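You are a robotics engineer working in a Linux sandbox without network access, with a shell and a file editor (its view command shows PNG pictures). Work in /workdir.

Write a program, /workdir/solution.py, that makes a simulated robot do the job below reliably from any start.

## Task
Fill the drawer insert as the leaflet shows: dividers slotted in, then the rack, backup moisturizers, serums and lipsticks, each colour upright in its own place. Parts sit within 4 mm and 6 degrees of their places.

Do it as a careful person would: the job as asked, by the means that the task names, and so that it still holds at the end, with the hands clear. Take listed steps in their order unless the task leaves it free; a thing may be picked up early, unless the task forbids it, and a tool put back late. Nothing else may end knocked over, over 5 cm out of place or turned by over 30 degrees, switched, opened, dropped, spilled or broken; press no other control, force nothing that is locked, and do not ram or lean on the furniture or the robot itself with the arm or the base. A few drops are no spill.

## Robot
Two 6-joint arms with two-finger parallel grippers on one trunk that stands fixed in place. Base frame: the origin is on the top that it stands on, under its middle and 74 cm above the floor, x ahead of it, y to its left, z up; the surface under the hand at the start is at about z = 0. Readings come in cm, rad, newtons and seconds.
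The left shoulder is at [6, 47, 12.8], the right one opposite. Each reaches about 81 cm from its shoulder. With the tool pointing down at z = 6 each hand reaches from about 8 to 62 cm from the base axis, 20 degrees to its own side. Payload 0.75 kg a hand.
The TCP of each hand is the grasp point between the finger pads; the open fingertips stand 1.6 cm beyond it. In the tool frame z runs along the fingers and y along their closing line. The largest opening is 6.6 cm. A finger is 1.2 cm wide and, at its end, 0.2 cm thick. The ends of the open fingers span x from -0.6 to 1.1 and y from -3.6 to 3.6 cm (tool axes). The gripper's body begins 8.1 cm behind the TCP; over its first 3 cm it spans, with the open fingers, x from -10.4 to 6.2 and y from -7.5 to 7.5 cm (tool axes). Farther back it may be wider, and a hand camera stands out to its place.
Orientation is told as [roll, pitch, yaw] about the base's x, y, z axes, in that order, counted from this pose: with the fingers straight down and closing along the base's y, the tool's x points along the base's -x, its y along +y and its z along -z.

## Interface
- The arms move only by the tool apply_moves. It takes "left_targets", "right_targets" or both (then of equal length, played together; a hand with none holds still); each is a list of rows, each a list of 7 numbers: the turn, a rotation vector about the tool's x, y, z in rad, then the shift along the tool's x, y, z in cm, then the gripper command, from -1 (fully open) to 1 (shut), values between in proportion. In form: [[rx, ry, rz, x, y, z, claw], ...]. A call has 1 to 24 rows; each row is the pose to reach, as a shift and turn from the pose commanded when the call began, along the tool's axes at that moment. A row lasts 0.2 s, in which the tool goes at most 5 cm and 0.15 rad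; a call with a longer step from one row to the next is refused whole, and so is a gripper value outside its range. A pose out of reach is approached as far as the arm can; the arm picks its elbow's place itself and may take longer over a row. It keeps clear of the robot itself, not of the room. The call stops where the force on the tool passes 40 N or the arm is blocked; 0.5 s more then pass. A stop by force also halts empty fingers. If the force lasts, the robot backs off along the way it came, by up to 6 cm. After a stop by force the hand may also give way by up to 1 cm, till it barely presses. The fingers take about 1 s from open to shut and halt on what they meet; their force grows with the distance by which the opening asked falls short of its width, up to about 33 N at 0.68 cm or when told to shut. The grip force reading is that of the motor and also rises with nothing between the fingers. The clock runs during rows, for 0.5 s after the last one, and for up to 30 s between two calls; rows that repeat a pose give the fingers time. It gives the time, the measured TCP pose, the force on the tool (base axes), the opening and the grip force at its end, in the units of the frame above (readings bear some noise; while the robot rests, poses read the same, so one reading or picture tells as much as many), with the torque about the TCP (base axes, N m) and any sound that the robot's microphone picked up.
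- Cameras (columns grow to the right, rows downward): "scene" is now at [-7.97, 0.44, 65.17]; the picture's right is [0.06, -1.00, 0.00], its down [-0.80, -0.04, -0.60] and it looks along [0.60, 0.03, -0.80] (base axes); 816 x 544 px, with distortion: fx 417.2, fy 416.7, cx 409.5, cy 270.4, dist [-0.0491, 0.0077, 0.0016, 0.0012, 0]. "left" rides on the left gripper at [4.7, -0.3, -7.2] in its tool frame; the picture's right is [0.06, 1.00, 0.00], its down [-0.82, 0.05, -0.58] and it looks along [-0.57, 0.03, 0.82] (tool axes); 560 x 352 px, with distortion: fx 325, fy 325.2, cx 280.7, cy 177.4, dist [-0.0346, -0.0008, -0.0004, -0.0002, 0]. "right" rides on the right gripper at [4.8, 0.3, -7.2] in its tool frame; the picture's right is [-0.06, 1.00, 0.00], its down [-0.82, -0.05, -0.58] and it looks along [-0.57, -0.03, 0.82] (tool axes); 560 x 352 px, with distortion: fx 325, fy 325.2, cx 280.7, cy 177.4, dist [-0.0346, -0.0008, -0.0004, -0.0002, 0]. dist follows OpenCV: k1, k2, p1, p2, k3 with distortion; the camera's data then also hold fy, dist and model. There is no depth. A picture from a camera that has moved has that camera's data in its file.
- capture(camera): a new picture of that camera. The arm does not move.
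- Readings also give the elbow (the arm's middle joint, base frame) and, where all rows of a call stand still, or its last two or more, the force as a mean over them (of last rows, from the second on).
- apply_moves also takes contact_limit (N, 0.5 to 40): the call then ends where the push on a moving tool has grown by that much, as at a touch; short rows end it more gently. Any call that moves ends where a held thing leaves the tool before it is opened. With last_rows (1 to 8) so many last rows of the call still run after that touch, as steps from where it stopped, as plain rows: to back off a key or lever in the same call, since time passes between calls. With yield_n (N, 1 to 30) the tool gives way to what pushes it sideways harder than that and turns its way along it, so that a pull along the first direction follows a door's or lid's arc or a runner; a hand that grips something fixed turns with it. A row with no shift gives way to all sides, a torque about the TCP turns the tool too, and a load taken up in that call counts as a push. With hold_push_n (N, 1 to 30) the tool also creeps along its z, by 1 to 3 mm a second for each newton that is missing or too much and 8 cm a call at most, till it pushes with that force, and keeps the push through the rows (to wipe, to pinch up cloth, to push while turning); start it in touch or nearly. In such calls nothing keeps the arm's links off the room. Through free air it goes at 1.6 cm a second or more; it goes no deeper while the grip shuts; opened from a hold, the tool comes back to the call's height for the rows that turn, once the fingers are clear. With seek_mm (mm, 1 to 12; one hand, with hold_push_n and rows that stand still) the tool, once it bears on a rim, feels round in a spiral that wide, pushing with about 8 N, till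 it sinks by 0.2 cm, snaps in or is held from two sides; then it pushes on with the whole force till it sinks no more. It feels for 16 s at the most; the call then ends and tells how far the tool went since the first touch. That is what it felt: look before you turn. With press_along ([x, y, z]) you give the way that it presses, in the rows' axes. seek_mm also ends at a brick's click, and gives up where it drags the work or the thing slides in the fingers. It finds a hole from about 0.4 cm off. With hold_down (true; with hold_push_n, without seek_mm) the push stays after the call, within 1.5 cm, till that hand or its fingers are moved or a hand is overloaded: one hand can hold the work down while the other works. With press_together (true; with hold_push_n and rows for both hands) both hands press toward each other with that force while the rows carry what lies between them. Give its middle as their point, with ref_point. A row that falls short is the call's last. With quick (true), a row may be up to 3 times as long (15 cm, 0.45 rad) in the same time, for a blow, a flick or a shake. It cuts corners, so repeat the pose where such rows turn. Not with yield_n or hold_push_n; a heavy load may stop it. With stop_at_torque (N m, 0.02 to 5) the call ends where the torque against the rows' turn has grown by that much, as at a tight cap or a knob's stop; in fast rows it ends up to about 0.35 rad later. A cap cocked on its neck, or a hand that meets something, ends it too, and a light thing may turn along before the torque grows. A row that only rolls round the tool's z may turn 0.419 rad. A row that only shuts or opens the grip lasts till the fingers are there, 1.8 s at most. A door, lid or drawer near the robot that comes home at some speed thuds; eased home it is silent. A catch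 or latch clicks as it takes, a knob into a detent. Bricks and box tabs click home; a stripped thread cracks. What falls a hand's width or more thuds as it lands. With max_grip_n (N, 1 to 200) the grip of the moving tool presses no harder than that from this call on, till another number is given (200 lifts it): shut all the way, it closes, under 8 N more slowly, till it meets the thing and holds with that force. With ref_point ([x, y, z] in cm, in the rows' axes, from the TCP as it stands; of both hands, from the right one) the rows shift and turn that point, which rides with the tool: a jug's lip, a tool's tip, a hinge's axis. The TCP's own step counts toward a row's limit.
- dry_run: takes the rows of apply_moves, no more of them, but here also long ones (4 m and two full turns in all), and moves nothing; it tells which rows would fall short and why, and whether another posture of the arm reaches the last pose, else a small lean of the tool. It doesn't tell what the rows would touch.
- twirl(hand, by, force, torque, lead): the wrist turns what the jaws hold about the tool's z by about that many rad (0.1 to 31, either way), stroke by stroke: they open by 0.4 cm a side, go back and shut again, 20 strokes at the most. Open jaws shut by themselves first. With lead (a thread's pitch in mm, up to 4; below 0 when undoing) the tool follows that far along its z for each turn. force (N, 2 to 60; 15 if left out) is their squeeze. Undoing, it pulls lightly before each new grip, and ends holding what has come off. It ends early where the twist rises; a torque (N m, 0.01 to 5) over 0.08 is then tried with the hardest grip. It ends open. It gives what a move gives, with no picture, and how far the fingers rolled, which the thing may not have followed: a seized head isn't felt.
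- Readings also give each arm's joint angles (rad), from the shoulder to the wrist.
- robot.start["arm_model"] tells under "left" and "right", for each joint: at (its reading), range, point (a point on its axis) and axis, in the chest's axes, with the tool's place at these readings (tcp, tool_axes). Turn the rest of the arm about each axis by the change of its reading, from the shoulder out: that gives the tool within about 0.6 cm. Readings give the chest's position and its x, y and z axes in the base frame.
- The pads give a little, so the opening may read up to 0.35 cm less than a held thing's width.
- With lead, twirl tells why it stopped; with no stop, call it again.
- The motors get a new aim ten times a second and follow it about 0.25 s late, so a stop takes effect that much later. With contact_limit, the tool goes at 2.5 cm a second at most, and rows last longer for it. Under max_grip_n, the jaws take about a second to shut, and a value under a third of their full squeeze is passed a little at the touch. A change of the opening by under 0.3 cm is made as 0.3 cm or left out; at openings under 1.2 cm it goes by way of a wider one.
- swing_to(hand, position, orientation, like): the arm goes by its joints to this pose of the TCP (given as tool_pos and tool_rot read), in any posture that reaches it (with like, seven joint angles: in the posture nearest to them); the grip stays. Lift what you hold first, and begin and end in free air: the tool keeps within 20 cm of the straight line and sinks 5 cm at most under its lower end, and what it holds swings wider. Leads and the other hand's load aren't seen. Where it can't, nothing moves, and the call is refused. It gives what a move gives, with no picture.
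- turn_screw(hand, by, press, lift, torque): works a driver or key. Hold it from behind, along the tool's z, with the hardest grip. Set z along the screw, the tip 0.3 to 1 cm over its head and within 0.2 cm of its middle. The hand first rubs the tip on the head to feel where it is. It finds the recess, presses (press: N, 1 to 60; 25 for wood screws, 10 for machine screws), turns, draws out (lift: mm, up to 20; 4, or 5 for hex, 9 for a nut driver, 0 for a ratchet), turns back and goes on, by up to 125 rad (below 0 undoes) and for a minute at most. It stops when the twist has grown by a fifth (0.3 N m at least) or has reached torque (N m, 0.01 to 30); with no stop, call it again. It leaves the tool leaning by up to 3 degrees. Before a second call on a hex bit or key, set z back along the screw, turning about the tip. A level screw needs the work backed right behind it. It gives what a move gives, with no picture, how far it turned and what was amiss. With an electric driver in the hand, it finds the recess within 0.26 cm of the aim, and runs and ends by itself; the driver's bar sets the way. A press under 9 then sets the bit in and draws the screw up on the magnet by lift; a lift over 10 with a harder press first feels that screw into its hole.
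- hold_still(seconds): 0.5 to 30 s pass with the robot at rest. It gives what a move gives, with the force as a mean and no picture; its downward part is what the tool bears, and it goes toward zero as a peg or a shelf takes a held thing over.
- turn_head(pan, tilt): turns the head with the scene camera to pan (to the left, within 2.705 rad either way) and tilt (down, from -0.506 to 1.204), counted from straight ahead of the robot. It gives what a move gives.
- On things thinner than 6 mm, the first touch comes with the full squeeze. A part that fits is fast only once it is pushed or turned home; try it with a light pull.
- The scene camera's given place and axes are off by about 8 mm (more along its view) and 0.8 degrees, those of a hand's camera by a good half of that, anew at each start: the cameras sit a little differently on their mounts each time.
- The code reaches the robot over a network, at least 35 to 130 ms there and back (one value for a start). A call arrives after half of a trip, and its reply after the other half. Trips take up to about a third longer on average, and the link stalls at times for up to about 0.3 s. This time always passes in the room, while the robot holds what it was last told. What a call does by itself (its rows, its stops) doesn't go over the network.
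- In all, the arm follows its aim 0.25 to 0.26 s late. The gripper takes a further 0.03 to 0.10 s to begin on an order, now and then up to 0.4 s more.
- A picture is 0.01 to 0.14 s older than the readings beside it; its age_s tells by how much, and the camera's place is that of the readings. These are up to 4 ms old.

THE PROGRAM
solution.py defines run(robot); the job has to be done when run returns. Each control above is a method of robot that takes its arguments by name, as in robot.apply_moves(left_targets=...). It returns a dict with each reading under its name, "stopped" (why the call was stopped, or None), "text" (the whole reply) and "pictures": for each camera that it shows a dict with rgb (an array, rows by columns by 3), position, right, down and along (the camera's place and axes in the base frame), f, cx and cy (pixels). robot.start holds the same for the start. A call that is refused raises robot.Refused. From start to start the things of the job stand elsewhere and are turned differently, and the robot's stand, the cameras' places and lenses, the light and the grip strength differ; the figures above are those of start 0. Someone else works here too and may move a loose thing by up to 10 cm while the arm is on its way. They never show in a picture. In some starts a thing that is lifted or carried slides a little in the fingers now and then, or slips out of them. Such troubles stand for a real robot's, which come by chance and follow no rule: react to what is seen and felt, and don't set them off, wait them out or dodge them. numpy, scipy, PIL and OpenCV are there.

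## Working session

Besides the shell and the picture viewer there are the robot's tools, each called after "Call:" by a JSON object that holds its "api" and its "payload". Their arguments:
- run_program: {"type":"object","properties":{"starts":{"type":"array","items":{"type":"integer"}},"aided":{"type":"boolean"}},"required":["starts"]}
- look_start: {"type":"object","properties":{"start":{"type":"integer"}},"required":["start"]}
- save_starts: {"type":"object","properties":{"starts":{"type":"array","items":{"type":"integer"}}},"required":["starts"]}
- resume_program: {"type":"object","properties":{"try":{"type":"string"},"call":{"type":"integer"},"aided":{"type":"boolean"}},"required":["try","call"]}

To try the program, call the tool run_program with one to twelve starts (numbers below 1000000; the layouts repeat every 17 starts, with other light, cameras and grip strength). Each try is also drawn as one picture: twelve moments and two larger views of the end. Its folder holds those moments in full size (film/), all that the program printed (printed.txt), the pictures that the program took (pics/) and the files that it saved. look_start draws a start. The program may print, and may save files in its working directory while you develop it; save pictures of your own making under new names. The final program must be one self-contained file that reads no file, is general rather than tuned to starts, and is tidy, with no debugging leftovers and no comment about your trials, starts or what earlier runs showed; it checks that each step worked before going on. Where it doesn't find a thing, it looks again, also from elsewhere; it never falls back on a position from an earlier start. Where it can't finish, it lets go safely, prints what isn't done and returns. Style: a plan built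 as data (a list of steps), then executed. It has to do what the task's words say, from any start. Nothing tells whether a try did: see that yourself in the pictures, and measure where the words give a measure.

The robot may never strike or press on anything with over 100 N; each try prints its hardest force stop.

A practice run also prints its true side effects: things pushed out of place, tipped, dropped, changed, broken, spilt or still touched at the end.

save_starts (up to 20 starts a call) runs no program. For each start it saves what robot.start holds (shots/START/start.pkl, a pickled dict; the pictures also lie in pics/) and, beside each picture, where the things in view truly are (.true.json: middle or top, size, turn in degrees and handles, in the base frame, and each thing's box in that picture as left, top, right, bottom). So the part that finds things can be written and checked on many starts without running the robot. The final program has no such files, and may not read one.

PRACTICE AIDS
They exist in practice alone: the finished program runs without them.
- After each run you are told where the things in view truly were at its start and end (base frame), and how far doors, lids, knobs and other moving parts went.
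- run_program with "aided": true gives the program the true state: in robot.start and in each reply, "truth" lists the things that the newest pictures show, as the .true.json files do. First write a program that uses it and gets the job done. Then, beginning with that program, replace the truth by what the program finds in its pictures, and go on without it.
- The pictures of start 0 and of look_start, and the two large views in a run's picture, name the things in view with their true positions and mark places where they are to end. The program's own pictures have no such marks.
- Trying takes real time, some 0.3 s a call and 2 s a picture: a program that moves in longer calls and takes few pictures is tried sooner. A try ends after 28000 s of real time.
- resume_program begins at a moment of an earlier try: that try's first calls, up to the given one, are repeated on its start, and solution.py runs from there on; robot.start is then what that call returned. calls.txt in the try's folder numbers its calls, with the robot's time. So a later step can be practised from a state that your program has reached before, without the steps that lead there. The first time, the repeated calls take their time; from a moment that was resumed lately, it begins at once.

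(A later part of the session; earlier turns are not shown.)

```bash
cd /workdir; cat src/k_grasps.py src/j_survey.py
```

```text
# ----------------------------------------------------------------------------
# Choosing an arm and a grasp
# ----------------------------------------------------------------------------

# The thing's width, the opening to approach with, how far the tips pass a spot, the spots (x, z),
# how far above its seat the thing is let go, how much a leaning hand hinders fitting it,
# the turns about its length from a grasp from above, and by how much the tips may graze what it lies on.
Grip = namedtuple('Grip', 'width opening depth spots drop fuss rolls graze', defaults=(0.0, 0.0, (0.0,), 0.0))
GRIPS = {
    'long divider': Grip(2 * DIVIDER_HALF, 1.8, 0.7, ((-1.2, 1.6), (1.2, 1.6)), fuss=8.0),
    'short divider': Grip(2 * DIVIDER_HALF, 1.8, 0.7, ((-2.6, 1.7), (-1.9, 1.7), (2.4, 1.7), (3.2, 1.7)), fuss=40.0),
    'rack': Grip(2 * RACK_HALF[1], 6.2, 0.6, ((0.0, 3.4), (0.0, 3.6)), drop=0.6),
    'jar': Grip(5.4, FULL_GAP, 0.7, ((0.0, 3.95), (0.0, 4.25)), drop=0.05),
    'serum': Grip(3.58, 5.0, 0.7, ((0.0, 4.1),), graze=0.3),
    'lipstick': Grip(1.84, 3.2, 0.35, ((0.0, 5.2),), drop=0.1, graze=0.3),
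}
SIDES = (-np.pi / 2, np.pi / 2)
FALLEN_GRIPS = {
    'long divider': Grip(DIVIDER_HEIGHT, 4.2, 0.22, ((-3.5, 1.4), (3.5, 1.4)), rolls=SIDES, graze=0.5),
    'short divider': Grip(DIVIDER_HEIGHT, 4.2, 0.22, ((-3.0, 1.4), (3.0, 1.4)), rolls=SIDES, graze=0.5),
    'rack': Grip(RACK_HEIGHT, 5.8, 0.3, ((-2.6, 2.05), (2.6, 2.05)), rolls=SIDES),
}
# How far the fingers may lean from a thing's axis. Round things may also be grasped lying, if need be by the foot.
LEANS = np.radians([0, 10, 20, 30, 38, 45])
ROUND_LEANS = np.r_[LEANS, np.radians([52, 60, 90, 110, 125])]
FOOT_SPOT, FOOT_LEANS = (0.0, 1.8), np.radians([110, 125])
STEEPEST_LEAN, STEEPEST_ROLL = 1.06, 0.8
ROUND_SPINS = np.radians(np.arange(0, 360, 22.5))
LYING_SPINS = np.radians([side + roll for side in (0, 180) for roll in (-28, -15, -8, 8, 15, 28)])
LIFT = 4.5
LEAST_CLEARANCE = 0.2
MOVE_COST = 4.0
FEW_SPOTS, MANY_SPOTS = 3, 10
BARRED_AROUND = np.array([2.0, 2.0, 2.0, 0.45, 0.45, 0.45])

# A hold is a grasp on a thing at one place. T is the thing's pose, turned to whichever of its like sides suits.
Hold = namedtuple('Hold', 'cost T')
# A move without a place takes a fallen thing up, to be passed to the other hand.
Move = namedtuple('Move', 'cost arm grip grasp start place', defaults=(None,) * 5)
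NO_MOVE = Move(np.inf)


@cache
def grasps(thing, grip):
    """Poses of the tool in the thing's frame at which the thing stays clear of the palm."""
    palm, turns = cKDTree(PALM.skin(0.6)), KINDS[thing.kind].turns
    ways = list(product(grip.spots, LEANS if turns else ROUND_LEANS)) + [(FOOT_SPOT, lean) for lean in FOOT_LEANS if not turns]
    poses = [pose((x, 0, z), rot_x(roll) @ rot_z(flip) @ rot_y(signed) @ TOOL_DOWN) @ pose(grip.depth * UP - TIP[:3, 3])
             for ((x, z), lean), roll, flip in product(ways, grip.rolls, (0.0, np.pi) if turns == 1 else (0.0,))
             for signed in sorted({-lean, lean})]
    return [G for G in poses if palm.query(apply(inverse(G), thing.shape.skin(0.6)))[0].min() > 0.8]


def like_poses(thing, T):
    """The poses that can't be told from this one. The first pose of a round thing has its y level."""
    turns = KINDS[thing.kind].turns
    spins = (0.0, np.pi)[:turns] or ROUND_SPINS
    if not turns and T[2, 2] < 0.99:
        T, spins = T @ pose(R=rot_z(np.arctan2(T[2, 1], T[2, 0]))), np.r_[spins, LYING_SPINS]
    return [T @ pose(R=rot_z(a)) for a in spins]


def effort(world, arm, tool, distance):
    """How awkward it is for an arm to come to a pose from this far away."""
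    q, away = arm.solve(tool), arm.solve(withdrawn(tool, distance))
    if not (reachable(world, arm, q, 0.08) and reachable(world, arm, away, 0.05)):
        return np.inf
    return 8 * max(0.0, 1.0 - away[2]) ** 2 + 8 * max(0.0, 0.3 - leeway(q)) ** 2 + 0.12 * (q[5] ** 2 + q[3] ** 2)


@cache
def own_body():
    return cKDTree(np.concatenate([shape.skin(1.0) for shape in FEET]))


class Planner:
    """Finds the cheapest way to bring a thing to a goal, if need be by way of places where it is set down."""

    def __init__(self, world, thing, ignored=(), grip=None):
        self.world, self.thing, self.obstacles = world, thing, Obstacles(world, [thing, *ignored])
        holders = [arm for arm in world.arms.values() if arm.load is thing and not grip]
        self.grip = holders[0].grip if holders else grip or (FALLEN_GRIPS if thing.fallen else GRIPS)[thing.kind]
        self.grasps = [inverse(thing.local)] if holders else grasps(thing, self.grip)
        self.keys = list(product(holders or world.arms.values(), range(len(self.grasps))))
        self.skin, self._holds = hand_skin(self.grip.opening), {}

    def strain(self, arm, tool):
        """How awkward a pose is for an arm, and how like the poses that it has failed to reach."""
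        lean, roll = angle_between(tool[:3, 2], -UP), abs(tool[2, 1])
        likeness = [max(0.0, 1 - norm(offset(tool, T) / BARRED_AROUND)) for other, T in self.world.barred if other is arm]
        if lean > STEEPEST_LEAN or roll > np.sin(STEEPEST_ROLL) or max(likeness, default=0.0) > 0.8:
            return np.inf
        return (lean / 0.6) ** 2 + 12 * roll + 30 * sum(likeness) + effort(self.world, arm, tool, LIFT)

    def crowding(self, tool):
        """How near the open hand comes to anything else."""
        points = apply(tool, self.skin) + np.outer(self.skin[:, 2] > 0, self.grip.graze * UP)
        low = points[points[:, 2] < 4.0]
        heights = np.r_[low[:, 2] - self.world.ground(low[:, :2]), 9.0]
        clearance = self.obstacles.clearance(points, 1.2)
        if min(clearance, heights.min()) < LEAST_CLEARANCE:
            return np.inf
        return 5 * (1.2 - clearance) ** 2 + 0.3 * (5.0 - self.obstacles.fixture_clearance(points[::4], 5.0)) ** 2

    def squeeze(self, arm, tool):
        """Near its own body, the robot is asked whether the hand may go there, with some room to spare or without."""
        body, palm = own_body(), apply(tool, PALM.middle)
        if body.query(apply(tool, self.skin[::4]), distance_upper_bound=6.0)[0].min() > 6.0:
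            return 0.0
        for cost, spare in ((0.0, 0.6), (3.0, 0.0)):
            q = arm.solve(shifted(tool, spare * unit(body.data[body.query(palm)[1]] - palm)))
            question = arm, *np.round(q / 0.01)
            if question not in self.world.asked:
                self.world.asked[question] = arm.can_follow(arm.sweep(raised(arm, q, TALLEST))[::3] + descent(arm, q))
            if self.world.asked[question]:
                return cost
        return np.inf

    def hold(self, T, key):
        if (T.tobytes(), key) not in self._holds:
            arm, grasp = key[0], self.grasps[key[1]]
            best = Hold(np.inf, None)
            for strain, like in sorted(((self.strain(arm, like @ grasp), like) for like in like_poses(self.thing, T)), key=lambda x: x[0]):
                if strain >= best.cost:
                    break
                cost = strain + self.crowding(like @ grasp)
                if cost < best.cost:
                    best = cheapest([best, Hold(cost + self.squeeze(arm, like @ grasp), like)])
            self._holds[T.tobytes(), key] = best
        return self._holds[T.tobytes(), key]

    def move(self, start, place):
        """The best way to do it with one grasp. A thing in hand has no start."""
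        best, goal = NO_MOVE, place.at(self.grip.drop)
        for key in self.keys:
            there, grasp = self.hold(goal, key), self.grasps[key[1]]
            cost = MOVE_COST + there.cost + (place.base is self.world.insert) * self.grip.fuss * angle_between(grasp[:3, 2], -UP) ** 2
            if cost < best.cost:
                here = Hold(0.0, None) if start is None else self.hold(start, key)
                if cost + here.cost < best.cost:
                    turned = place._replace(seat=place.seat @ inverse(goal) @ there.T)
                    best = Move(cost + here.cost, key[0], self.grip, grasp, here.T, turned)
        return best

    def first_move(self, place):
        """The first move of the cheapest way, with the cost of the whole way."""
        if self.thing.fallen:
            best = self._to_meeting()
        else:
            best = self._by_way_of(stops(self.world, self.thing, FEW_SPOTS), place)
            if not best.arm and any(self.hold(self.thing.T, key).cost < np.inf for key in self.keys):
                best = self._by_way_of(stops(self.world, self.thing, MANY_SPOTS), place)
        note('MOVE', self.thing.name, best.cost, best.arm and (best.arm.side, best.grasp[:3, 3], best.place and best.place.at(0)[:3, 3]))  #DBG
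        return best

    def _to_meeting(self):
        best, meetings = NO_MOVE, Meetings(self.world, self.thing)
        for arm, k in self.keys:
            hold = self.hold(self.thing.T, (arm, k))
            if hold.cost < best.cost:
                cost = hold.cost + meetings.best(arm, self.grasps[k])[0]
                best = cheapest([best, Move(cost, arm, self.grip, self.grasps[k], hold.T)])
        return best

    def _by_way_of(self, groups, place):
        best, onward = self.move(self.thing.T, place), [(0.0, place)]
        for moves, group in enumerate(groups, 2):
            if best.cost < moves * (MOVE_COST + 0.5):
                break
            group = [(min(cost + self.move(stop.at(0.0), then).cost for cost, then in onward), stop) for stop in group]
            for cost, stop in sorted(group, key=lambda pair: pair[0]):
                if cost + MOVE_COST < best.cost:
                    move = self.move(self.thing.T, stop)
                    best = cheapest([best, move._replace(cost=cost + move.cost)])
                    onward.append((cost, stop))
        return best


# Where a fallen thing is held for the other hand, rolled halfway up, and from how far that hand comes.
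MEETINGS = [pose((x, 0.0, 17.0), rot_z(yaw + flip) @ rot_x(roll))
            for x, yaw, flip, roll in product((20.0, 28.0), (-0.5, 0.0, 0.5), (0.0, np.pi), (-np.pi / 4, np.pi / 4))]
STANDOFF = 11.0


class Meetings:
    """Finds how a thing that is held by its top and bottom is best passed to the other hand, to be set down upright."""

    def __init__(self, world, thing):
        self.world, self.planner = world, Planner(world, thing, grip=GRIPS[thing.kind])
        self.skin, self.places = hand_skin(FALLEN_GRIPS[thing.kind].opening), next(stops(world, thing, FEW_SPOTS))

    def best(self, giver, given):
        """The cost, the thing's pose and the taker's grasp."""
        world, planner, taker = self.world, self.planner, self.world.other(giver)
        hand, giving = cKDTree(apply(given, self.skin)), [effort(world, giver, T @ given, LIFT) for T in MEETINGS]
        choices = [(np.inf, None, None)]
        for k, grasp in enumerate(planner.grasps):
            room = hand.query(apply(grasp, planner.skin), distance_upper_bound=3.0)[0].min(initial=3.0)
            if room > 1.0:
                onward = min([np.inf] + [planner.hold(place.at(planner.grip.drop), (taker, k)).cost for place in self.places])
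                choices += [((3.0 - room) ** 2 + onward + cost + effort(world, taker, T @ grasp, STANDOFF), T, grasp)
                            for cost, T in zip(giving, MEETINGS) if cost + onward < np.inf]
        return min(choices, key=lambda choice: choice[0])


def cheapest(moves):
    return min(moves, key=lambda move: move.cost, default=NO_MOVE)


def free_spots(world, thing, R, count, away_from=None):
    """Level places for a thing that is turned so, with room around them, where both arms reach."""
    grid = np.array(list(product(np.arange(13.0, 34.0, 1.5), np.arange(-25.0, 40.0, 1.5))))
    outline = (thing.shape.skin(2.0) - thing.shape.middle) @ R.T
    outline[:, :2] += 0.8 * unit(outline[:, :2])
    points = (grid[:, None] + outline[:, :2]).reshape(-1, 2)
    levels = world.ground(points).reshape(len(grid), -1)
    others = np.concatenate([world.skins([thing])] + [apply(T, shape.skin(1.0)) for shape, T in world.fixtures()])
    room = cKDTree(others[:, :2]).query(points, distance_upper_bound=6.0)[0].reshape(len(grid), -1).min(1)
    merit = np.minimum(room, 5.0) - 0.08 * np.hypot(grid[:, 0] - 22.0, grid[:, 1])
    merit[(np.ptp(levels, axis=1) > 0.05) | (levels[:, 0] > 1.3 * MAT_HEIGHT) | (room < 0.7)] = -np.inf
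    if away_from is not None:
        merit[np.linalg.norm(grid - away_from[:2], axis=1) < 12.0] = -np.inf
    for _ in range(count):
        best = int(np.argmax(merit))
        if merit[best] > -np.inf:
            yield on_mat(world, pose(np.r_[grid[best], levels[best, 0] - outline[:, 2].min()], R) @ pose(-thing.shape.middle))
        merit[np.linalg.norm(grid - grid[best], axis=1) < 17.0 / np.sqrt(count)] = -np.inf


def stops(world, thing, count, away_from=None):
    """Where a thing may be set down on its way: upright, and before that lying with its foot away from a shoulder."""
    if thing.kind.endswith('divider'):
        yield [place for place in in_holder(world, thing.kind) if is_free(world, thing, place)]
    else:
        yield list(free_spots(world, thing, ACROSS, count, away_from))
    if not KINDS[thing.kind].turns:
        lying_down = KINDS[thing.kind].stances[1].R
        yield [place for shoulder in SHOULDERS.values()
               for place in free_spots(world, thing, rot_z(heading(shoulder - [22.0, 0.0, 0.0])) @ lying_down, count, away_from)]


def last_resorts(world, thing):
    """Where a held thing may be put in any way at all: as it would rest, or else as it hangs."""
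    for Rs in ([stance.R for stance in KINDS[thing.kind].stances], [thing.T[:3, :3]]):
        yield [place for R, yaw in product(Rs, np.arange(8) * np.pi / 4) for place in free_spots(world, thing, rot_z(yaw) @ R, 2)]
# ----------------------------------------------------------------------------
# Getting to know the arms and the table
# ----------------------------------------------------------------------------

# The head's pan and tilt for one try after another, and the least support that the insert's edges must then get.
HEAD_AIMS = (((0.0, 0.95), 0.62), ((0.1, 0.85), 0.55), ((-0.1, 1.05), 0.4))
ROUGHLY_SEEN = spread(0.25, 0.006)

# Views for the left arm, mirrored for the right one: (distance, tilt, turn) and (x, y) of what is looked at.
INSERT_VIEWS = ((32.0, 0.6, 0.0), (32.0, 0.7, 0.7), (34.0, 0.85, -0.5))
TABLE_VIEWS = (((42.0, 22.0), (32.0, 0.6, -0.7)), ((36.0, 40.0), (36.0, 0.3, 0.3)), ((20.0, 14.0), (36.0, 0.5, 0.0)))
FURTHER_VIEWS = (((40.0, 46.0), (30.0, 0.25, -0.8)), ((26.0, 30.0), (30.0, 0.2, 1.0)), ((14.0, 24.0), (30.0, 0.3, 0.0)),
                 ((46.0, 14.0), (30.0, 0.3, 0.3)))
CLOSE_VIEWS = ((24.0, 0.3, 0.6), (26.0, 0.6, -0.6))
INSPECTION_VIEW = (32.0, 0.6, -0.6)


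def nearby(world, thing):
    return [t for t in world.known([world.mat]) if norm(t.middle - thing.middle) < 4.0 + t.shape.radius]


def look_from(world, arm, target, how):
    """Takes a picture of a point with the hand's camera, if the arm can."""
    distance, tilt, turn = how
    for q in islice(viewpoints(world, arm, target, distance, tilt, turn * arm.sign), 3):
        try:
            travel(world, arm, q)
        except OutOfReach:
            continue
        return world.look(arm.side)
    return []


def look_around(world, arm, stations):
    views = []
    for (x, y), how in stations:
        views += look_from(world, arm, (x, y * arm.sign, 2.0), how)
    rest(world, arm)
    return views


def free_arms(world):
    return [arm for arm in world.arms.values() if arm.load is None]


def look_closely(world, point):
    """Pictures of a point from several sides, by the nearest free hand that can take them."""
    for arm in sorted(free_arms(world), key=lambda arm: norm(SHOULDERS[arm.side] - point)):
        views = [view for how in CLOSE_VIEWS for view in look_from(world, arm, point, how)]
        if views:
            return views
    return []


def look_over(world):
    """A picture from the head with both arms out of the way."""
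    for arm in world.arms.values():
        rest(world, arm)
    return world.look('scene')


def confirm(world, thing, views):
    """Fits a thing to close views. Tells whether it is about where it was believed to be."""
    guesses = [(thing.T, spread(0.15, 0.01)), (thing.T, spread((0.6, 0.6, 0.2), min(0.1, 0.6 / thing.shape.radius)))]
    there = world.weigh(views, thing, nearby(world, thing), guesses) > GOOD_SUPPORT
    if there and (thing.fallen or KINDS[thing.kind].turns == 1) and not thing.placed:
        world.check_way_round(thing, views)
    return there


def search(world, things):
    """Looks for things: where they were, then where the head seems to see them, and then all around."""
    views = []
    for thing in things:
        if thing.found:
            views = look_closely(world, thing.middle)
            thing.found = bool(views) and confirm(world, thing, views)
    for stations in ((), TABLE_VIEWS, FURTHER_VIEWS):
        missing = [thing for thing in things if not thing.found]
        if missing:
            world.unexplored = True
            around = [view for arm in free_arms(world) for view in look_around(world, arm, stations)]
            world.find(missing, (around or views) + look_over(world), askew=True)
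            for thing in world.known():
                if thing in missing:
                    views = look_closely(world, thing.middle) + world.look('scene')
                    if not confirm(world, thing, views):
                        world.find([thing], views, askew=True)
    world.unexplored = not all(thing.found for thing in world.things.values())
    for thing in things:
        thing.doubted = False


def calibrate(world, arm):
    """Learns where the camera sits on the hand from the fingers, and where the arm truly is from the insert."""
    seen = []
    for how in INSERT_VIEWS:
        views = look_from(world, arm, world.insert.middle + SHOULDERS[arm.side] * [0.0, 0.1, 0.0], how)
        if views and not seen:
            for gap in (4.3, 2.3, FULL_GAP):
                arm.set_gap(gap)
                views = world.look(arm.side)
                fit = world.fit(views, arm.fingers.values())
                note('FINGERS', arm.side, fit.support())  #DBG
        if views:
            fit = world.fit(views, [world.insert], 4, 3 if seen else 12)
            note('SEARCH', 'CALIBRATE', arm.side, *fit.support(), norm(fit.moved), arm.joints.local)  #DBG
            seen += views
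    return seen


def level_insert(world):
    """Takes in that the insert lies flat on the mat, unless it is seen to be propped up."""
    insert = world.insert
    flat = pose(np.r_[insert.T[:2, 3], MAT_HEIGHT], rot_z(heading(insert.T[:3, 0])))
    miss = offset(flat, insert.T)[2:5]
    note('SEARCH', 'LEVEL', miss, np.sqrt(np.diag(world.beliefs.doubt(insert))[2:5]))  #DBG
    if norm(miss[1:]) < 0.02:
        world.beliefs.observe(insert.jacobian()[2:5], miss, np.diag([0.04, 0.003, 0.003]) ** 2)


def take_bearings(world):
    """Finds the insert and calibrates the arms, afresh with another aim of the head if the pictures disagree.

    Returns the hands' views of the insert, and those of the table."""
    blank = world.beliefs.save()
    for (pan, tilt), least in HEAD_AIMS:
        world.forget(blank)
        world.aim_head(pan, tilt)
        if not world.find([world.mat, world.insert], look_over(world)):
            world.insert.loosen(ROUGHLY_SEEN)
            close, views = [], []
            for arm in world.arms.values():
                close += calibrate(world, arm)
                views += look_around(world, arm, TABLE_VIEWS)
            world.check_way_round(world.insert, close)
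            note('SEARCH', 'BEARINGS', np.array([world.support([view], world.insert).mean() for view in close]), world.support(close, world.insert).mean())  #DBG
            if close and world.support(close, world.insert).mean() > least:
                return close, views
    raise Trouble('the insert on its mat is not to be seen')


def survey(world):
    close, views = take_bearings(world)
    level_insert(world)
    views += world.look('scene')
    world.fit(views, [world.insert], tries=3)
    world.fit_mat(views, world.mat.T)
    world.find([thing for thing in world.things.values() if not thing.found], views)
    for thing in world.known():
        if thing.kind.endswith('divider'):
            world.fit(close, [thing])
        if thing.kind == 'short divider':
            world.check_way_round(thing, close + views)
    checkpoint(world, 'survey')  #DBG
    search(world, [thing for thing in world.things.values() if thing.doubted or not thing.found])
```

```bash
cd /workdir; cat dev/n.sh; cat dev/debug.py; ls runs/025_start72; wc runs/025_start72/printed.txt
```

```text
#!/bin/bash
# n.sh RUN FROM TO [grep -v pattern]
awk -v a=$2 -v b=$3 '{n=substr($1,2)+0} n>=a&&n<=b' /workdir/runs/$1/notes.txt | grep -v -E "\] (PIC|move|ATTEMPT${4:+|$4})" | sed 's/long divider /LD/g; s/short divider /SD/g;s/  */ /g; s/\[ /[/g; s/ \]/]/g; s/REPORT //; s/belief-truth/b-t/; s/ sd \[[^]]*\]//; s/off seat/off/; s/\([^0-9]\)0\./\1./g' | cut -c1-200
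import pickle as _pickle, time as _time
_LOG=[None];_REC=[None];_RESUME=[]
def note(*a):
    if _LOG[0] is None: _LOG[0]=open('notes.txt','w')
    with np.printoptions(precision=3,suppress=True,linewidth=250):
        print(f'[{_REC[0].n}]',*[round(float(x),3) if isinstance(x,float) else x for x in a if not(isinstance(x,str) and '_tool_pos' in x)],file=_LOG[0],flush=True)
_TRUE_NAMES={'insert':'drawer insert','jar':'backup moisturizer','serum':'face serum','rack':'lipstick rack'}
def true_of(thing):
    c=[t for t in _REC[0].truth if t['name']==_TRUE_NAMES.get(thing.kind,thing.kind)]
    t=min(c,key=lambda t:norm(t['centre']-thing.middle),default=None)
    return t if t and norm(t['centre']-thing.middle)<2.5 else None
def report(world,label,thing,base=None,seat=None):
    out=[]
    if base is not None:
        d=offset(inverse(base.T)@thing.T,seat);out+=['off seat',d[:3].round(2),np.degrees(d[3:]).round(1),'sd',np.sqrt(np.diag(world.beliefs.doubt(thing,base)))[:3].round(2)]
    t,i=true_of(thing),true_of(world.insert)
    if t and i:
        out+=['belief-truth',(thing.middle-world.insert.middle-np.array(t['centre'])+i['centre']).round(2),'true',t['centre'],t['yaw'],t['tilt'],'insert',i['centre'],i['yaw']]
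    note('REPORT',label,thing.name,*out)
def snapshot(world):
    F=world.beliefs.frames;ix=lambda f:None if f is None else F.index(f)
    return dict(cov=world.beliefs.cov.copy(),frames=[(ix(f.parent),f.local) for f in F],shots=[ix(f) for f in world.shots],
        things={n:{k:v for k,v in vars(t).items() if k not in('beliefs','parent','shape','local','slot','placed')} for n,t in world.things.items()},
        arms={s:(a.q,a.sag,a.aim,a.claw,a.gap,ix(a.load),a.grip and tuple(a.grip)) for s,a in world.arms.items()},room=world.room,unexplored=world.unexplored,random=_pickle.dumps(world.random))
def revive(world,s):
    F=world.beliefs.frames;fr=lambda i:None if i is None else F[i]
    world.beliefs.cov=s['cov'].copy()
    for f,(p,l) in zip(F,s['frames']): f.parent,f.local=fr(p),l
    world.shots=[F[i] for i in s['shots']]
    for n,v in s['things'].items(): vars(world.things[n]).update(v,placed=None)
    for k,a in world.arms.items(): a.joints.q,a.sag,a.aim,a.claw,a.gap,l,g=s["arms"][k];a.load=fr(l);a.grip=Grip(*g) if g else a.load and GRIPS[a.load.kind]
    world.room,world.unexplored,world.random=s['room'],s['unexplored'],_pickle.loads(s['random'])
def checkpoint(world,label):
    note('CHECKPOINT',label,'cpu',_time.process_time())
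    if _REC[0].f: _pickle.dump(snapshot(world),open(f'ck_{_REC[0].n}.pkl','wb'))
class Recorder:
    def __init__(s,robot):
        s.r=robot;s.Refused=robot.Refused;s.start=robot.start;s.f=open('replies.pkl','wb');s.n=0;s.truth=[]
        if not _RESUME: s.keep('start',{},robot.start)
        else:
            for c in _RESUME[1]: _pickle.dump(c,s.f)
            s.n=len(_RESUME[1])-1;s.start=dict(_RESUME[1][0][2])
            s.start['pictures']={c:dict(p,rgb=np.zeros((544,816,3) if c=='scene' else (352,560,3),np.uint8)) for c,p in s.start['pictures'].items()}
    def keep(s,name,kw,reply):
        r=dict(reply);r['pictures']={c:{k:v for k,v in p.items() if k!='rgb'} for c,p in (reply.get('pictures') or {}).items()}
        if r.get('truth') and 'scene' in r['pictures']: s.truth=r['truth']['things'] if isinstance(r['truth'],dict) else r['truth']
        _pickle.dump((name,kw,r),s.f);s.f.flush()
    def __getattr__(s,name):
        def call(**kw):
            s.n+=1
            try: reply=getattr(s.r,name)(**kw)
            except s.Refused as e:
                s.keep(name,kw,dict(refused=str(e)));raise
            s.keep(name,kw,reply);return reply
        return call
_run=run
def run(robot):
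    _REC[0]=Recorder(robot)
    _run(_REC[0])
calls.txt
ck_1013.pkl
ck_1050.pkl
ck_1072.pkl
ck_1129.pkl
ck_1170.pkl
ck_1212.pkl
ck_1233.pkl
ck_1252.pkl
ck_1293.pkl
ck_1330.pkl
ck_1366.pkl
ck_140.pkl
ck_1403.pkl
ck_1439.pkl
ck_1475.pkl
ck_1512.pkl
ck_1548.pkl
ck_1584.pkl
ck_1620.pkl
ck_1671.pkl
ck_1708.pkl
ck_1752.pkl
ck_1790.pkl
ck_182.pkl
ck_1827.pkl
ck_1863.pkl
ck_1899.pkl
ck_1935.pkl
ck_1973.pkl
ck_2009.pkl
ck_2046.pkl
ck_2082.pkl
ck_2118.pkl
ck_2154.pkl
ck_2198.pkl
ck_225.pkl
ck_269.pkl
ck_313.pkl
ck_388.pkl
ck_428.pkl
ck_450.pkl
ck_54.pkl
ck_759.pkl
ck_857.pkl
ck_896.pkl
ck_933.pkl
ck_974.pkl
ck_98.pkl
film
film.png
notes.txt
pics
printed.txt
replies.pkl
solution.py
  6  50 260 runs/025_start72/printed.txt
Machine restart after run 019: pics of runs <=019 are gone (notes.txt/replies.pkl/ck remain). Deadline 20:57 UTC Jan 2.
Run 019 (12 starts): fails 83,56 (short divider won't go in + no place to set down), 55 (long divider pulled out/insert dragged), 67 (serum by wall), 58 slow (serum by foot).
```

```bash
cd /workdir; cat src/d_vision.py; cat src/b_parts.py
```

```text
# ----------------------------------------------------------------------------
# Pictures, and fitting the models' edges to them
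# ----------------------------------------------------------------------------


def told_pose(picture):
    return squared(pose(picture['position'], np.array([picture[k] for k in ('right', 'down', 'along')], float).T))


class View:
    """A picture, the frame from which it was taken, and how the arms stood then."""

    def __init__(self, picture, frame, camera=None, postures=None):
        self.frame, self.camera, self.postures = frame, camera, postures
        self.rgb = np.asarray(picture['rgb'], np.float32)
        self.smooth = cv2.GaussianBlur(self.rgb, (0, 0), 0.6)
        self.size = np.array(self.rgb.shape[1::-1])
        self.focal = np.array([picture['f'], picture.get('fy', picture['f'])], float)
        self.centre = np.array([picture['cx'], picture['cy']], float)
        self.dist = np.array(picture.get('dist', np.zeros(5)), float)

    @property
    def T(self):
        return self.frame.T

    def _bend(self, xy):
        k1, k2, p1, p2, k3 = self.dist
        x, y = xy[..., 0], xy[..., 1]
        r2 = np.minimum(x * x + y * y, 3.0)
        k = 1 + r2 * (k1 + r2 * (k2 + r2 * k3))
        return np.stack([x * k + 2 * p1 * x * y + p2 * (r2 + 2 * x * x),
                         y * k + p1 * (r2 + 2 * y * y) + 2 * p2 * x * y], -1)

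    def project(self, points):
        """Pixels and depths of points of the base frame."""
        c = apply(inverse(self.T), points)
        z = c[..., 2]
        return self._bend(c[..., :2] / np.maximum(z, 0.3)[..., None]) * self.focal + self.centre, z

    def rays(self, pixels):
        want = (np.asarray(pixels, float) - self.centre) / self.focal
        xy = want.copy()
        for _ in range(6):
            xy += want - self._bend(xy)
        return unit(np.concatenate([xy, np.ones_like(xy[..., :1])], -1)) @ self.T[:3, :3].T

    def shows(self, pixels, depth, margin=3):
        return (depth > 1) & np.all((pixels > margin) & (pixels < self.size - 1 - margin), -1)

    def sample(self, pixels, image=None):
        image = self.smooth if image is None else image
        flat = np.asarray(pixels, np.float32).reshape(-1, 2)
        count = len(flat)
        flat = np.concatenate([flat, np.zeros((512 - count % 512, 2), np.float32)]).reshape(-1, 512, 2)
        out = cv2.remap(image, flat, None, cv2.INTER_LINEAR, borderMode=cv2.BORDER_REPLICATE)
        return out.reshape((-1,) + image.shape[2:])[:count].reshape(np.shape(pixels)[:-1] + image.shape[2:])


# Hollow edges, the holes' bevelled rims and edges in glare are less sharply placed than others.
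SOFT_TRUST, GLARE = 0.5, 238
# How far the tones may be off where the picture is overexposed.
GLARE_SPREAD = np.array([0.3, 0.15, 0.1])
# How much thicker or thinner a thing may look than its model: in pixels, and in cm.
SWELL = (0.3, 0.012)
# Points of one thing err together, so all of them tell no more than this many independent ones.
POINTS_WORTH = 120


class Edges:
    """Points on the visible edges of a thing, each with the steps in the picture that may be it."""

    CHOICES = 4

    def __init__(self, view, thing, scene, step=5.0):
        self.view, self.thing = view, thing
        eye = view.T[:3, 3]
        points, tangents = thing.shape.outline(apply(inverse(thing.T), eye))
        pixels, depth = view.project(apply(thing.T, points))
        along = view.project(apply(thing.T, points + tangents))[0] - pixels
        length = np.linalg.norm(along, axis=1)
        keep = view.shows(pixels, depth) & (length > 0.25 * np.linalg.norm(tangents, axis=1) * view.focal[0] / np.maximum(depth, 1))
        keep &= np.diff(np.floor(np.cumsum(np.where(keep, np.minimum(length / step, 1), 0))), prepend=0) > 0
        index = np.flatnonzero(keep)
        pixels, across = pixels[index], unit(along[index]) @ [[0, 1.0], [-1.0, 0]]
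        to_point = apply(thing.T, points[index]) - eye
        reach = np.linalg.norm(to_point, axis=1)
        rays = np.concatenate([unit(to_point), view.rays(pixels - 1.3 * across), view.rays(pixels + 1.3 * across)])
        t, material, normal, owner = (np.split(x, 3) for x in cast(scene, eye, rays))
        differs = (material[1] != material[2]) | (np.sum(normal[1] * normal[2], 1) < 0.7)
        drop = np.minimum(t[1], 500) - np.minimum(t[2], 500)
        drop = np.sign(drop) * (np.abs(drop) > 1.0 + 0.02 * reach)
        keep = (t[0] > reach - 0.06) & (differs | (drop != 0))
        tone = [TONES[material[k]] + np.outer(SIDE_SHADE * (np.maximum(normal[k][:, 2], 0) - 1), [1, 0, 0]) for k in (1, 2)]
        self.index, self.across = index[keep], across[keep]
        self.points = points[self.index]
        self.sides = np.stack([material[1], material[2]], 1)[keep]
        self.change = (tone[1] - tone[0] + np.outer(drop * DROP_SHADE, [1, 0, 0]))[keep]
        self.leeway = (TONE_SPREADS[material[1]] ** 2 + TONE_SPREADS[material[2]] ** 2)[keep]
        self.trust = np.where((t[1] + t[2] < 2 * reach)[keep] | np.any(self.sides == MATERIAL['hole'], 1), SOFT_TRUST, 1.0)
        self.leeway[:, 0] += 0.03 * (np.sum((normal[1] - normal[2]) ** 2, 1) + np.abs(drop))[keep]
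        own = np.array([placed.shape is thing.shape for placed in scene] + [False], float)
        self.swell = ((own[owner[1]] - own[owner[2]]) * np.hypot(SWELL[0], SWELL[1] * view.focal[0] / reach))[keep]

    def __len__(self):
        return len(self.points)

    @property
    def worth(self):
        return POINTS_WORTH / (POINTS_WORTH + len(self))

    def search(self, reach):
        """Finds the steps within reach pixels and how much each looks like the expected one."""
        view = self.view
        pixels = view.project(apply(self.thing.T, self.points))[0]
        s = np.arange(-reach - 3, reach + 3.1, 0.5)
        line = pixels[:, None] + s[:, None] * self.across[:, None]
        along = (self.across @ [[0, 1.0], [-1.0, 0]])[:, None]
        profile = sum(view.sample(line + k * along) for k in (-2, -1, 0, 1, 2)) / 5
        slope = np.linalg.norm(profile[:, 7:-5] - profile[:, 5:-7], axis=2)
        self.trust[profile[:, np.abs(s) <= 3].mean(2).max(1) > GLARE] = SOFT_TRUST
        tone = tones(profile)
        change = tone[:, 12:] - tone[:, :-12]
        change[..., 0] = tone[:, 10:-2, 0] - tone[:, 2:-10, 0]
        glare = np.clip((profile.max(2, keepdims=True) - GLARE) / 12, 0, 1)
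        leeway = self.leeway[:, None] + (0.25 * self.change[:, None]) ** 2 + (np.maximum(glare[:, 12:], glare[:, :-12]) * GLARE_SPREAD) ** 2
        miss = np.sum((change - self.change[:, None]) ** 2 / leeway, 2)
        strength = np.sum((change / TONE_NOISE) ** 2, 2)
        rival = cv2.dilate(slope, np.ones((1, 13), np.uint8))
        crisp = slope - 0.5 * cv2.blur(slope, (13, 1))
        crisp = np.maximum(crisp, 0) ** 2
        weight = (1 + miss / 6) ** -3 * strength / (strength + 9) * crisp / (crisp + 6 + (0.2 * rival) ** 2)
        before, at, after = slope[:, :-2], slope[:, 1:-1], slope[:, 2:]
        peak = (at > before) & (at >= after) & view.shows(line[:, 7:-7], 9.0, 1)
        weight = np.where(peak, weight[:, 1:-1], 0)
        place = s[7:-7] + 0.25 * np.clip((before - after) / np.minimum(before - 2 * at + after, -1e-6), -1, 1)
        best = np.argsort(-weight, 1)[:, :self.CHOICES + reach // 8]
        self.weight = np.take_along_axis(weight, best, 1)
        self.found = np.take_along_axis(place, best, 1) + np.sum(pixels * self.across, 1)[:, None]

    def misses(self):
        """The distances from the points to the steps found."""
        pixels = self.view.project(apply(self.thing.T, self.points))[0]
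        return (self.found - np.sum(pixels * self.across, 1)[:, None]) * self.trust[:, None]

    def slopes(self):
        """How far the points move across their edges with a nudge of the thing, and of the camera."""
        T = self.thing.T
        world = apply(T, self.points)
        pixels = self.view.project(world + np.r_[np.zeros((1, 3)), np.eye(3) * 0.01][:, None])[0]
        level = np.sum(pixels * self.across, 2)
        grad = (level[1:] - level[0]).T / 0.01 * self.trust[:, None]
        return np.c_[grad, np.cross(world - T[:3, 3], grad)], -np.c_[grad, np.cross(world - self.view.T[:3, 3], grad)]

    def support(self, width=1.0):
        """For each point, how well the picture bears it out (0 to 1)."""
        near = np.exp(-0.5 * (self.misses() / width) ** 2)
        return np.max(np.minimum(self.weight * 4, 1) * near, 1)


EDGE_NOISE = 0.9
OUTLIER = 0.02


class Steps:
    """The steps found near all edge points, as a linear problem in unknowns of unit variance."""

    def __init__(self, miss, weight, worth, J, mean):
        self.miss, self.weight, self.worth, self.J, self.mean = miss, weight, worth, J, mean

    def settle(self, x, width):
        """Robust least squares in which each point leans on the steps near it."""
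        for w in np.r_[np.geomspace(width, 0.8, 7), 0.7, 0.7]:
            r = self.miss - (self.J @ x)[:, None]
            p = self.weight * np.exp(-0.5 * (r / w) ** 2)
            p *= self.worth[:, None] / (p.sum(1, keepdims=True) + OUTLIER)
            noise = max(w, EDGE_NOISE) ** 2
            H = (self.J * p.sum(1)[:, None]).T @ self.J / noise + np.eye(len(x))
            x = x + np.linalg.solve(H, self.J.T @ np.sum(p * r, 1) / noise + self.mean - x)
        return x, H

    def merits(self, tries, width, skip=1):
        r = self.miss[::skip, :, None] - (self.J[::skip] @ tries.T)[:, None]
        p = np.sum(self.weight[::skip, :, None] * np.exp(-0.5 * (r / width) ** 2), 1)
        return 0.5 * skip * self.worth[::skip] @ np.log1p(p / OUTLIER) - 0.5 * np.sum((tries - self.mean) ** 2, 1)

    def solve(self, doubt, share, random):
        """The best of many starts, for points that may be off by doubt pixels."""
        size = len(self.mean)
        starts, width = [np.zeros(size)], float(np.clip(doubt, 1.2, 3.0))
        if doubt <= 1.2:
            return self.settle(starts[0], width)
        tries = random.normal(size=(int(min(1500, 60 * doubt)), size)) * share
        width = max(1.5, 0.3 * doubt)
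        order = np.argsort(-self.merits(tries, width, max(1, len(self.J) // 300)))
        starts += list(tries[order[:int(min(12, 3 + doubt))]])
        results = []
        for _ in range(3):
            results += [self.settle(x, width) for x in starts]
            x, H = results[int(np.argmax(self.merits(np.array([r[0] for r in results]), 0.8)))]
            results, width = [(x, H)], min(width, 2.0)
            loose = np.eye(size) + (H - np.eye(size)) * min(0.1, 0.6 / self.worth.sum())
            starts = x + random.normal(size=(8, size)) @ np.linalg.cholesky(np.linalg.inv(loose)).T
        return x, H


class Fit:
    """Corrects the beliefs so that the edges of things lie on the edges in pictures.

    pairs lists (view, thing) to match; scene(view) gives the placed shapes that may hide them.
    With a seed, the fit begins at a pose drawn from the beliefs and not at the likeliest one."""

    def __init__(self, beliefs, pairs, scene, rounds=3, seed=0, step=5.0):
        frames = list(dict.fromkeys(f for view, thing in pairs for f in (view.frame, thing)))
        used = np.flatnonzero(np.any([f.jacobian() for f in frames], (0, 1)))
        values, vectors = np.linalg.eigh(beliefs.cov[np.ix_(used, used)])
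        values, vectors = values[values > 1e-11], vectors[:, values > 1e-11]
        to_states = beliefs.cov[:, used] @ vectors / np.sqrt(values)
        random, size = np.random.default_rng(seed), len(values)
        self.moved, H = random.normal(size=size) * (seed > 0), np.eye(size)
        beliefs.correct(to_states @ self.moved)
        for turn in range(rounds):
            shapes = {view: scene(view) for view in dict(pairs)}
            self.nudges = {f: f.jacobian() @ to_states for f in frames}
            self.edges = [e for e in (Edges(view, thing, shapes[view], step) for view, thing in pairs) if len(e)]
            if not self.edges:
                break
            doubts = [np.sqrt(np.percentile(np.sum(self._slopes(e) ** 2, 1), 80)) * 0.3 ** turn for e in self.edges]
            for e, doubt in zip(self.edges, doubts):
                e.search(int(np.clip(3 * doubt + 3, 4, 70)))
            x, H = self.steps().solve(max(doubts), 0.4 ** turn, random)
            self.moved += x[:size]
            beliefs.correct(to_states @ x[:size])
            for e, swelling in zip(self.edges, x[size:]):
                e.found -= swelling * e.swell[:, None]
        beliefs.cov -= to_states @ (np.eye(size) - np.linalg.inv(H)[:size, :size]) @ to_states.T

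    def _slopes(self, edges):
        by_thing, by_camera = edges.slopes()
        return by_thing @ self.nudges[edges.thing] + by_camera @ self.nudges[edges.view.frame]

    def steps(self):
        most = max(e.weight.shape[1] for e in self.edges)

        def stack(rows):
            return np.concatenate([np.pad(r, ((0, 0), (0, most - r.shape[1]))) for r in rows])

        worth = np.concatenate([np.full(len(e), e.worth) for e in self.edges])
        J = np.c_[np.concatenate([self._slopes(e) for e in self.edges]), block_diag(*[e.swell * e.trust for e in self.edges]).T]
        return Steps(stack(e.misses() for e in self.edges), stack(e.weight for e in self.edges), worth,
                     J, np.pad(-self.moved, (0, len(self.edges))))

    def merit(self, thing, par):
        """By how much the support of a thing's edges is above par, summed over what the points are worth."""
        return sum(e.worth * np.sum(e.support() - par) for e in self.edges if e.thing is thing)

    def support(self, thing=None, view=None):
        """How well the pictures bear out the edges (0 to 1), and how many points were looked at."""
        each = [e.support() for e in self.edges if thing in (None, e.thing) and view in (None, e.view)]
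        each = np.concatenate(each + [np.zeros(0)])
        return each.sum() / max(len(each), 1), len(each)


# Every part has its origin under its middle. The insert's x points to its back wall.
PAINT = 0.004
RIM, FLOOR, SEAT = 3.7, 0.8, 0.88
OUTER, INNER = (10.3, 14.9), (9.42, 14.0)
GROOVE_DEPTH, GROOVE_HALF = 0.41, 0.237
LONG_GROOVES, SHORT_GROOVES = (2.755, -3.24), (7.1, 0.0, -7.1)
DIVIDER_HALF, DIVIDER_HEIGHT, NOTCH_HALF = 0.21, 2.8, 0.26
LONG_HALF, SHORT_HALF, SHORT_NOTCHES = 14.33, 7.05, (-5.9, 0.1)
RACK_HALF, RACK_HEIGHT, HOLE_PITCH, HOLE_FLOOR = (13.8, 2.32), 4.1, 5.2, 1.33
MAT_HALF, MAT_HEIGHT = (16.3, 43.7), 0.9
HOLDER_HEIGHT, SLOT_HALF = 0.93, 0.3

Holder = namedtuple('Holder', 'holds length slots bars half')
HOLDERS = {'long holder': Holder('long divider', LONG_HALF, (1.72, -1.72), 10.6, 3.45),
           'short holder': Holder('short divider', SHORT_HALF, (3.5, 0.0, -3.5), 4.47, 5.25)}


def insert_shape():
    (X, Y), (x, y), tall, deep = OUTER, INNER, (0.07, RIM), (FLOOR, RIM + PAINT)
    solids = [block('wood', (-x, x), (-y, y), (0.07, FLOOR)), block('label', (-X - 0.03, -X), (-4.82, 4.82), (0.87, 2.96))]
    for s in (1, -1):
        solids += [block('wood', (s * x, s * X), (-Y, Y), tall), block('wood', (-X, X), (s * y, s * Y), tall)]
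        solids += [block('groove', (g - GROOVE_HALF, g + GROOVE_HALF), (s * (y - PAINT), s * (y + GROOVE_DEPTH)), deep)
                   for g in LONG_GROOVES]
    solids += [block('groove', (x - PAINT, x + GROOVE_DEPTH), (g - GROOVE_HALF, g + GROOVE_HALF), deep) for g in SHORT_GROOVES]
    return Shape(*solids)


def divider_shape(half, notches, notches_up):
    halves = [(0.0, DIVIDER_HEIGHT / 2), (DIVIDER_HEIGHT / 2, DIVIDER_HEIGHT)]
    whole, notched = halves if notches_up else halves[::-1]
    ends = [-half] + [x + s * NOTCH_HALF for x in sorted(notches) for s in (-1, 1)] + [half]
    across = (-DIVIDER_HALF, DIVIDER_HALF)
    return Shape(block('divider', (-half, half), across, whole),
                 *[block('divider', span, across, notched) for span in zip(ends[::2], ends[1::2])])


def rack_shape():
    (x, y), z = RACK_HALF, RACK_HEIGHT
    return Shape(block('rack', (-x, x), (-y, y), (0.0, z)),
                 *[cone('hole', (z - 0.05, z + 0.05), 1.13, x=k * HOLE_PITCH) for k in range(-2, 3)])


def jar_shape(paint):
    return Shape(cone(paint, (0.15, 3.0), 2.66), cone(paint, (3.0, 4.7), 2.7), cone(paint, (4.7, 4.8), 2.7, 2.6))


def serum_shape(paint):
    return Shape(cone(paint, (0.07, 5.1), 1.79), cone(paint, (5.1, 5.8), 1.79, 1.02), cone('steel', (5.8, 7.05), 1.02),
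                 cone('rubber', (7.05, 8.45), 0.57), cone('rubber', (8.45, 9.0), 0.57, 0.35))


def lipstick_shape(paint):
    return Shape(cone(paint, (0.0, 2.72), 0.89), cone('gold', (2.72, 3.27), 0.92), cone(paint, (3.27, 7.43), 0.92))


def holder_shape(holder, filled=False):
    ends = [-holder.half] + [y + s * SLOT_HALF for y in sorted(holder.slots) for s in (-1, 1)] + [holder.half]
    bars = [block('holder', (x - 0.8, x + 0.8), span, (0.0, HOLDER_HEIGHT))
            for x in (holder.bars, -holder.bars) for span in zip(ends[::2], ends[1::2])]
    dividers = [block('divider', (-holder.length, holder.length), (y - DIVIDER_HALF, y + DIVIDER_HALF), (0.0, DIVIDER_HEIGHT))
                for y in holder.slots]
    return Shape(*bars, *dividers * filled)


def mat_shape():
    x, y = MAT_HALF
    return Shape(block('mat', (-x, x), (-y, y), (MAT_HEIGHT - 0.1, MAT_HEIGHT)))


# The work place, from the middle of the mat: the table, the leaflet and the bin behind it, and a wall to the left.
TABLE = Shape(block('table', (-41.0, 37.0), (-60.5, 57.5), (-3.0, 0.0)))
FURNITURE = [Shape(block('unknown', (17.1, 39.0), (6.5, 53.5), (0.0, 28.0), (30.0, 39.0))),
             Shape(block('unknown', (20.6, 42.0), (-63.5, -25.5), (0.0, 13.0), (17.6, 44.0), (-65.5, -21.5)))]
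WALL = 58.0
WORK_AREA = np.array([[1.0, -70.0], [64.0, 66.0]])

# The camera's stand and the feet of the arms.
FEET = [Shape(cone('stand', (0.0, 1.5), 5.6), block('stand', (-3.0, 3.5), (-3.2, 3.2), (1.5, 45.0), (-14.0, -8.0)))]
FEET += [Shape(cone('robot', (0.0, 1.2), 11.2, x=6.0, y=y), cone('robot', (1.2, 16.0), 6.3, x=6.0, y=y),
               block('robot', (-13.0, 0.0), (y - 5.5, y + 5.5), (0.0, 9.0))) for y in (47.0, -47.0)]
```

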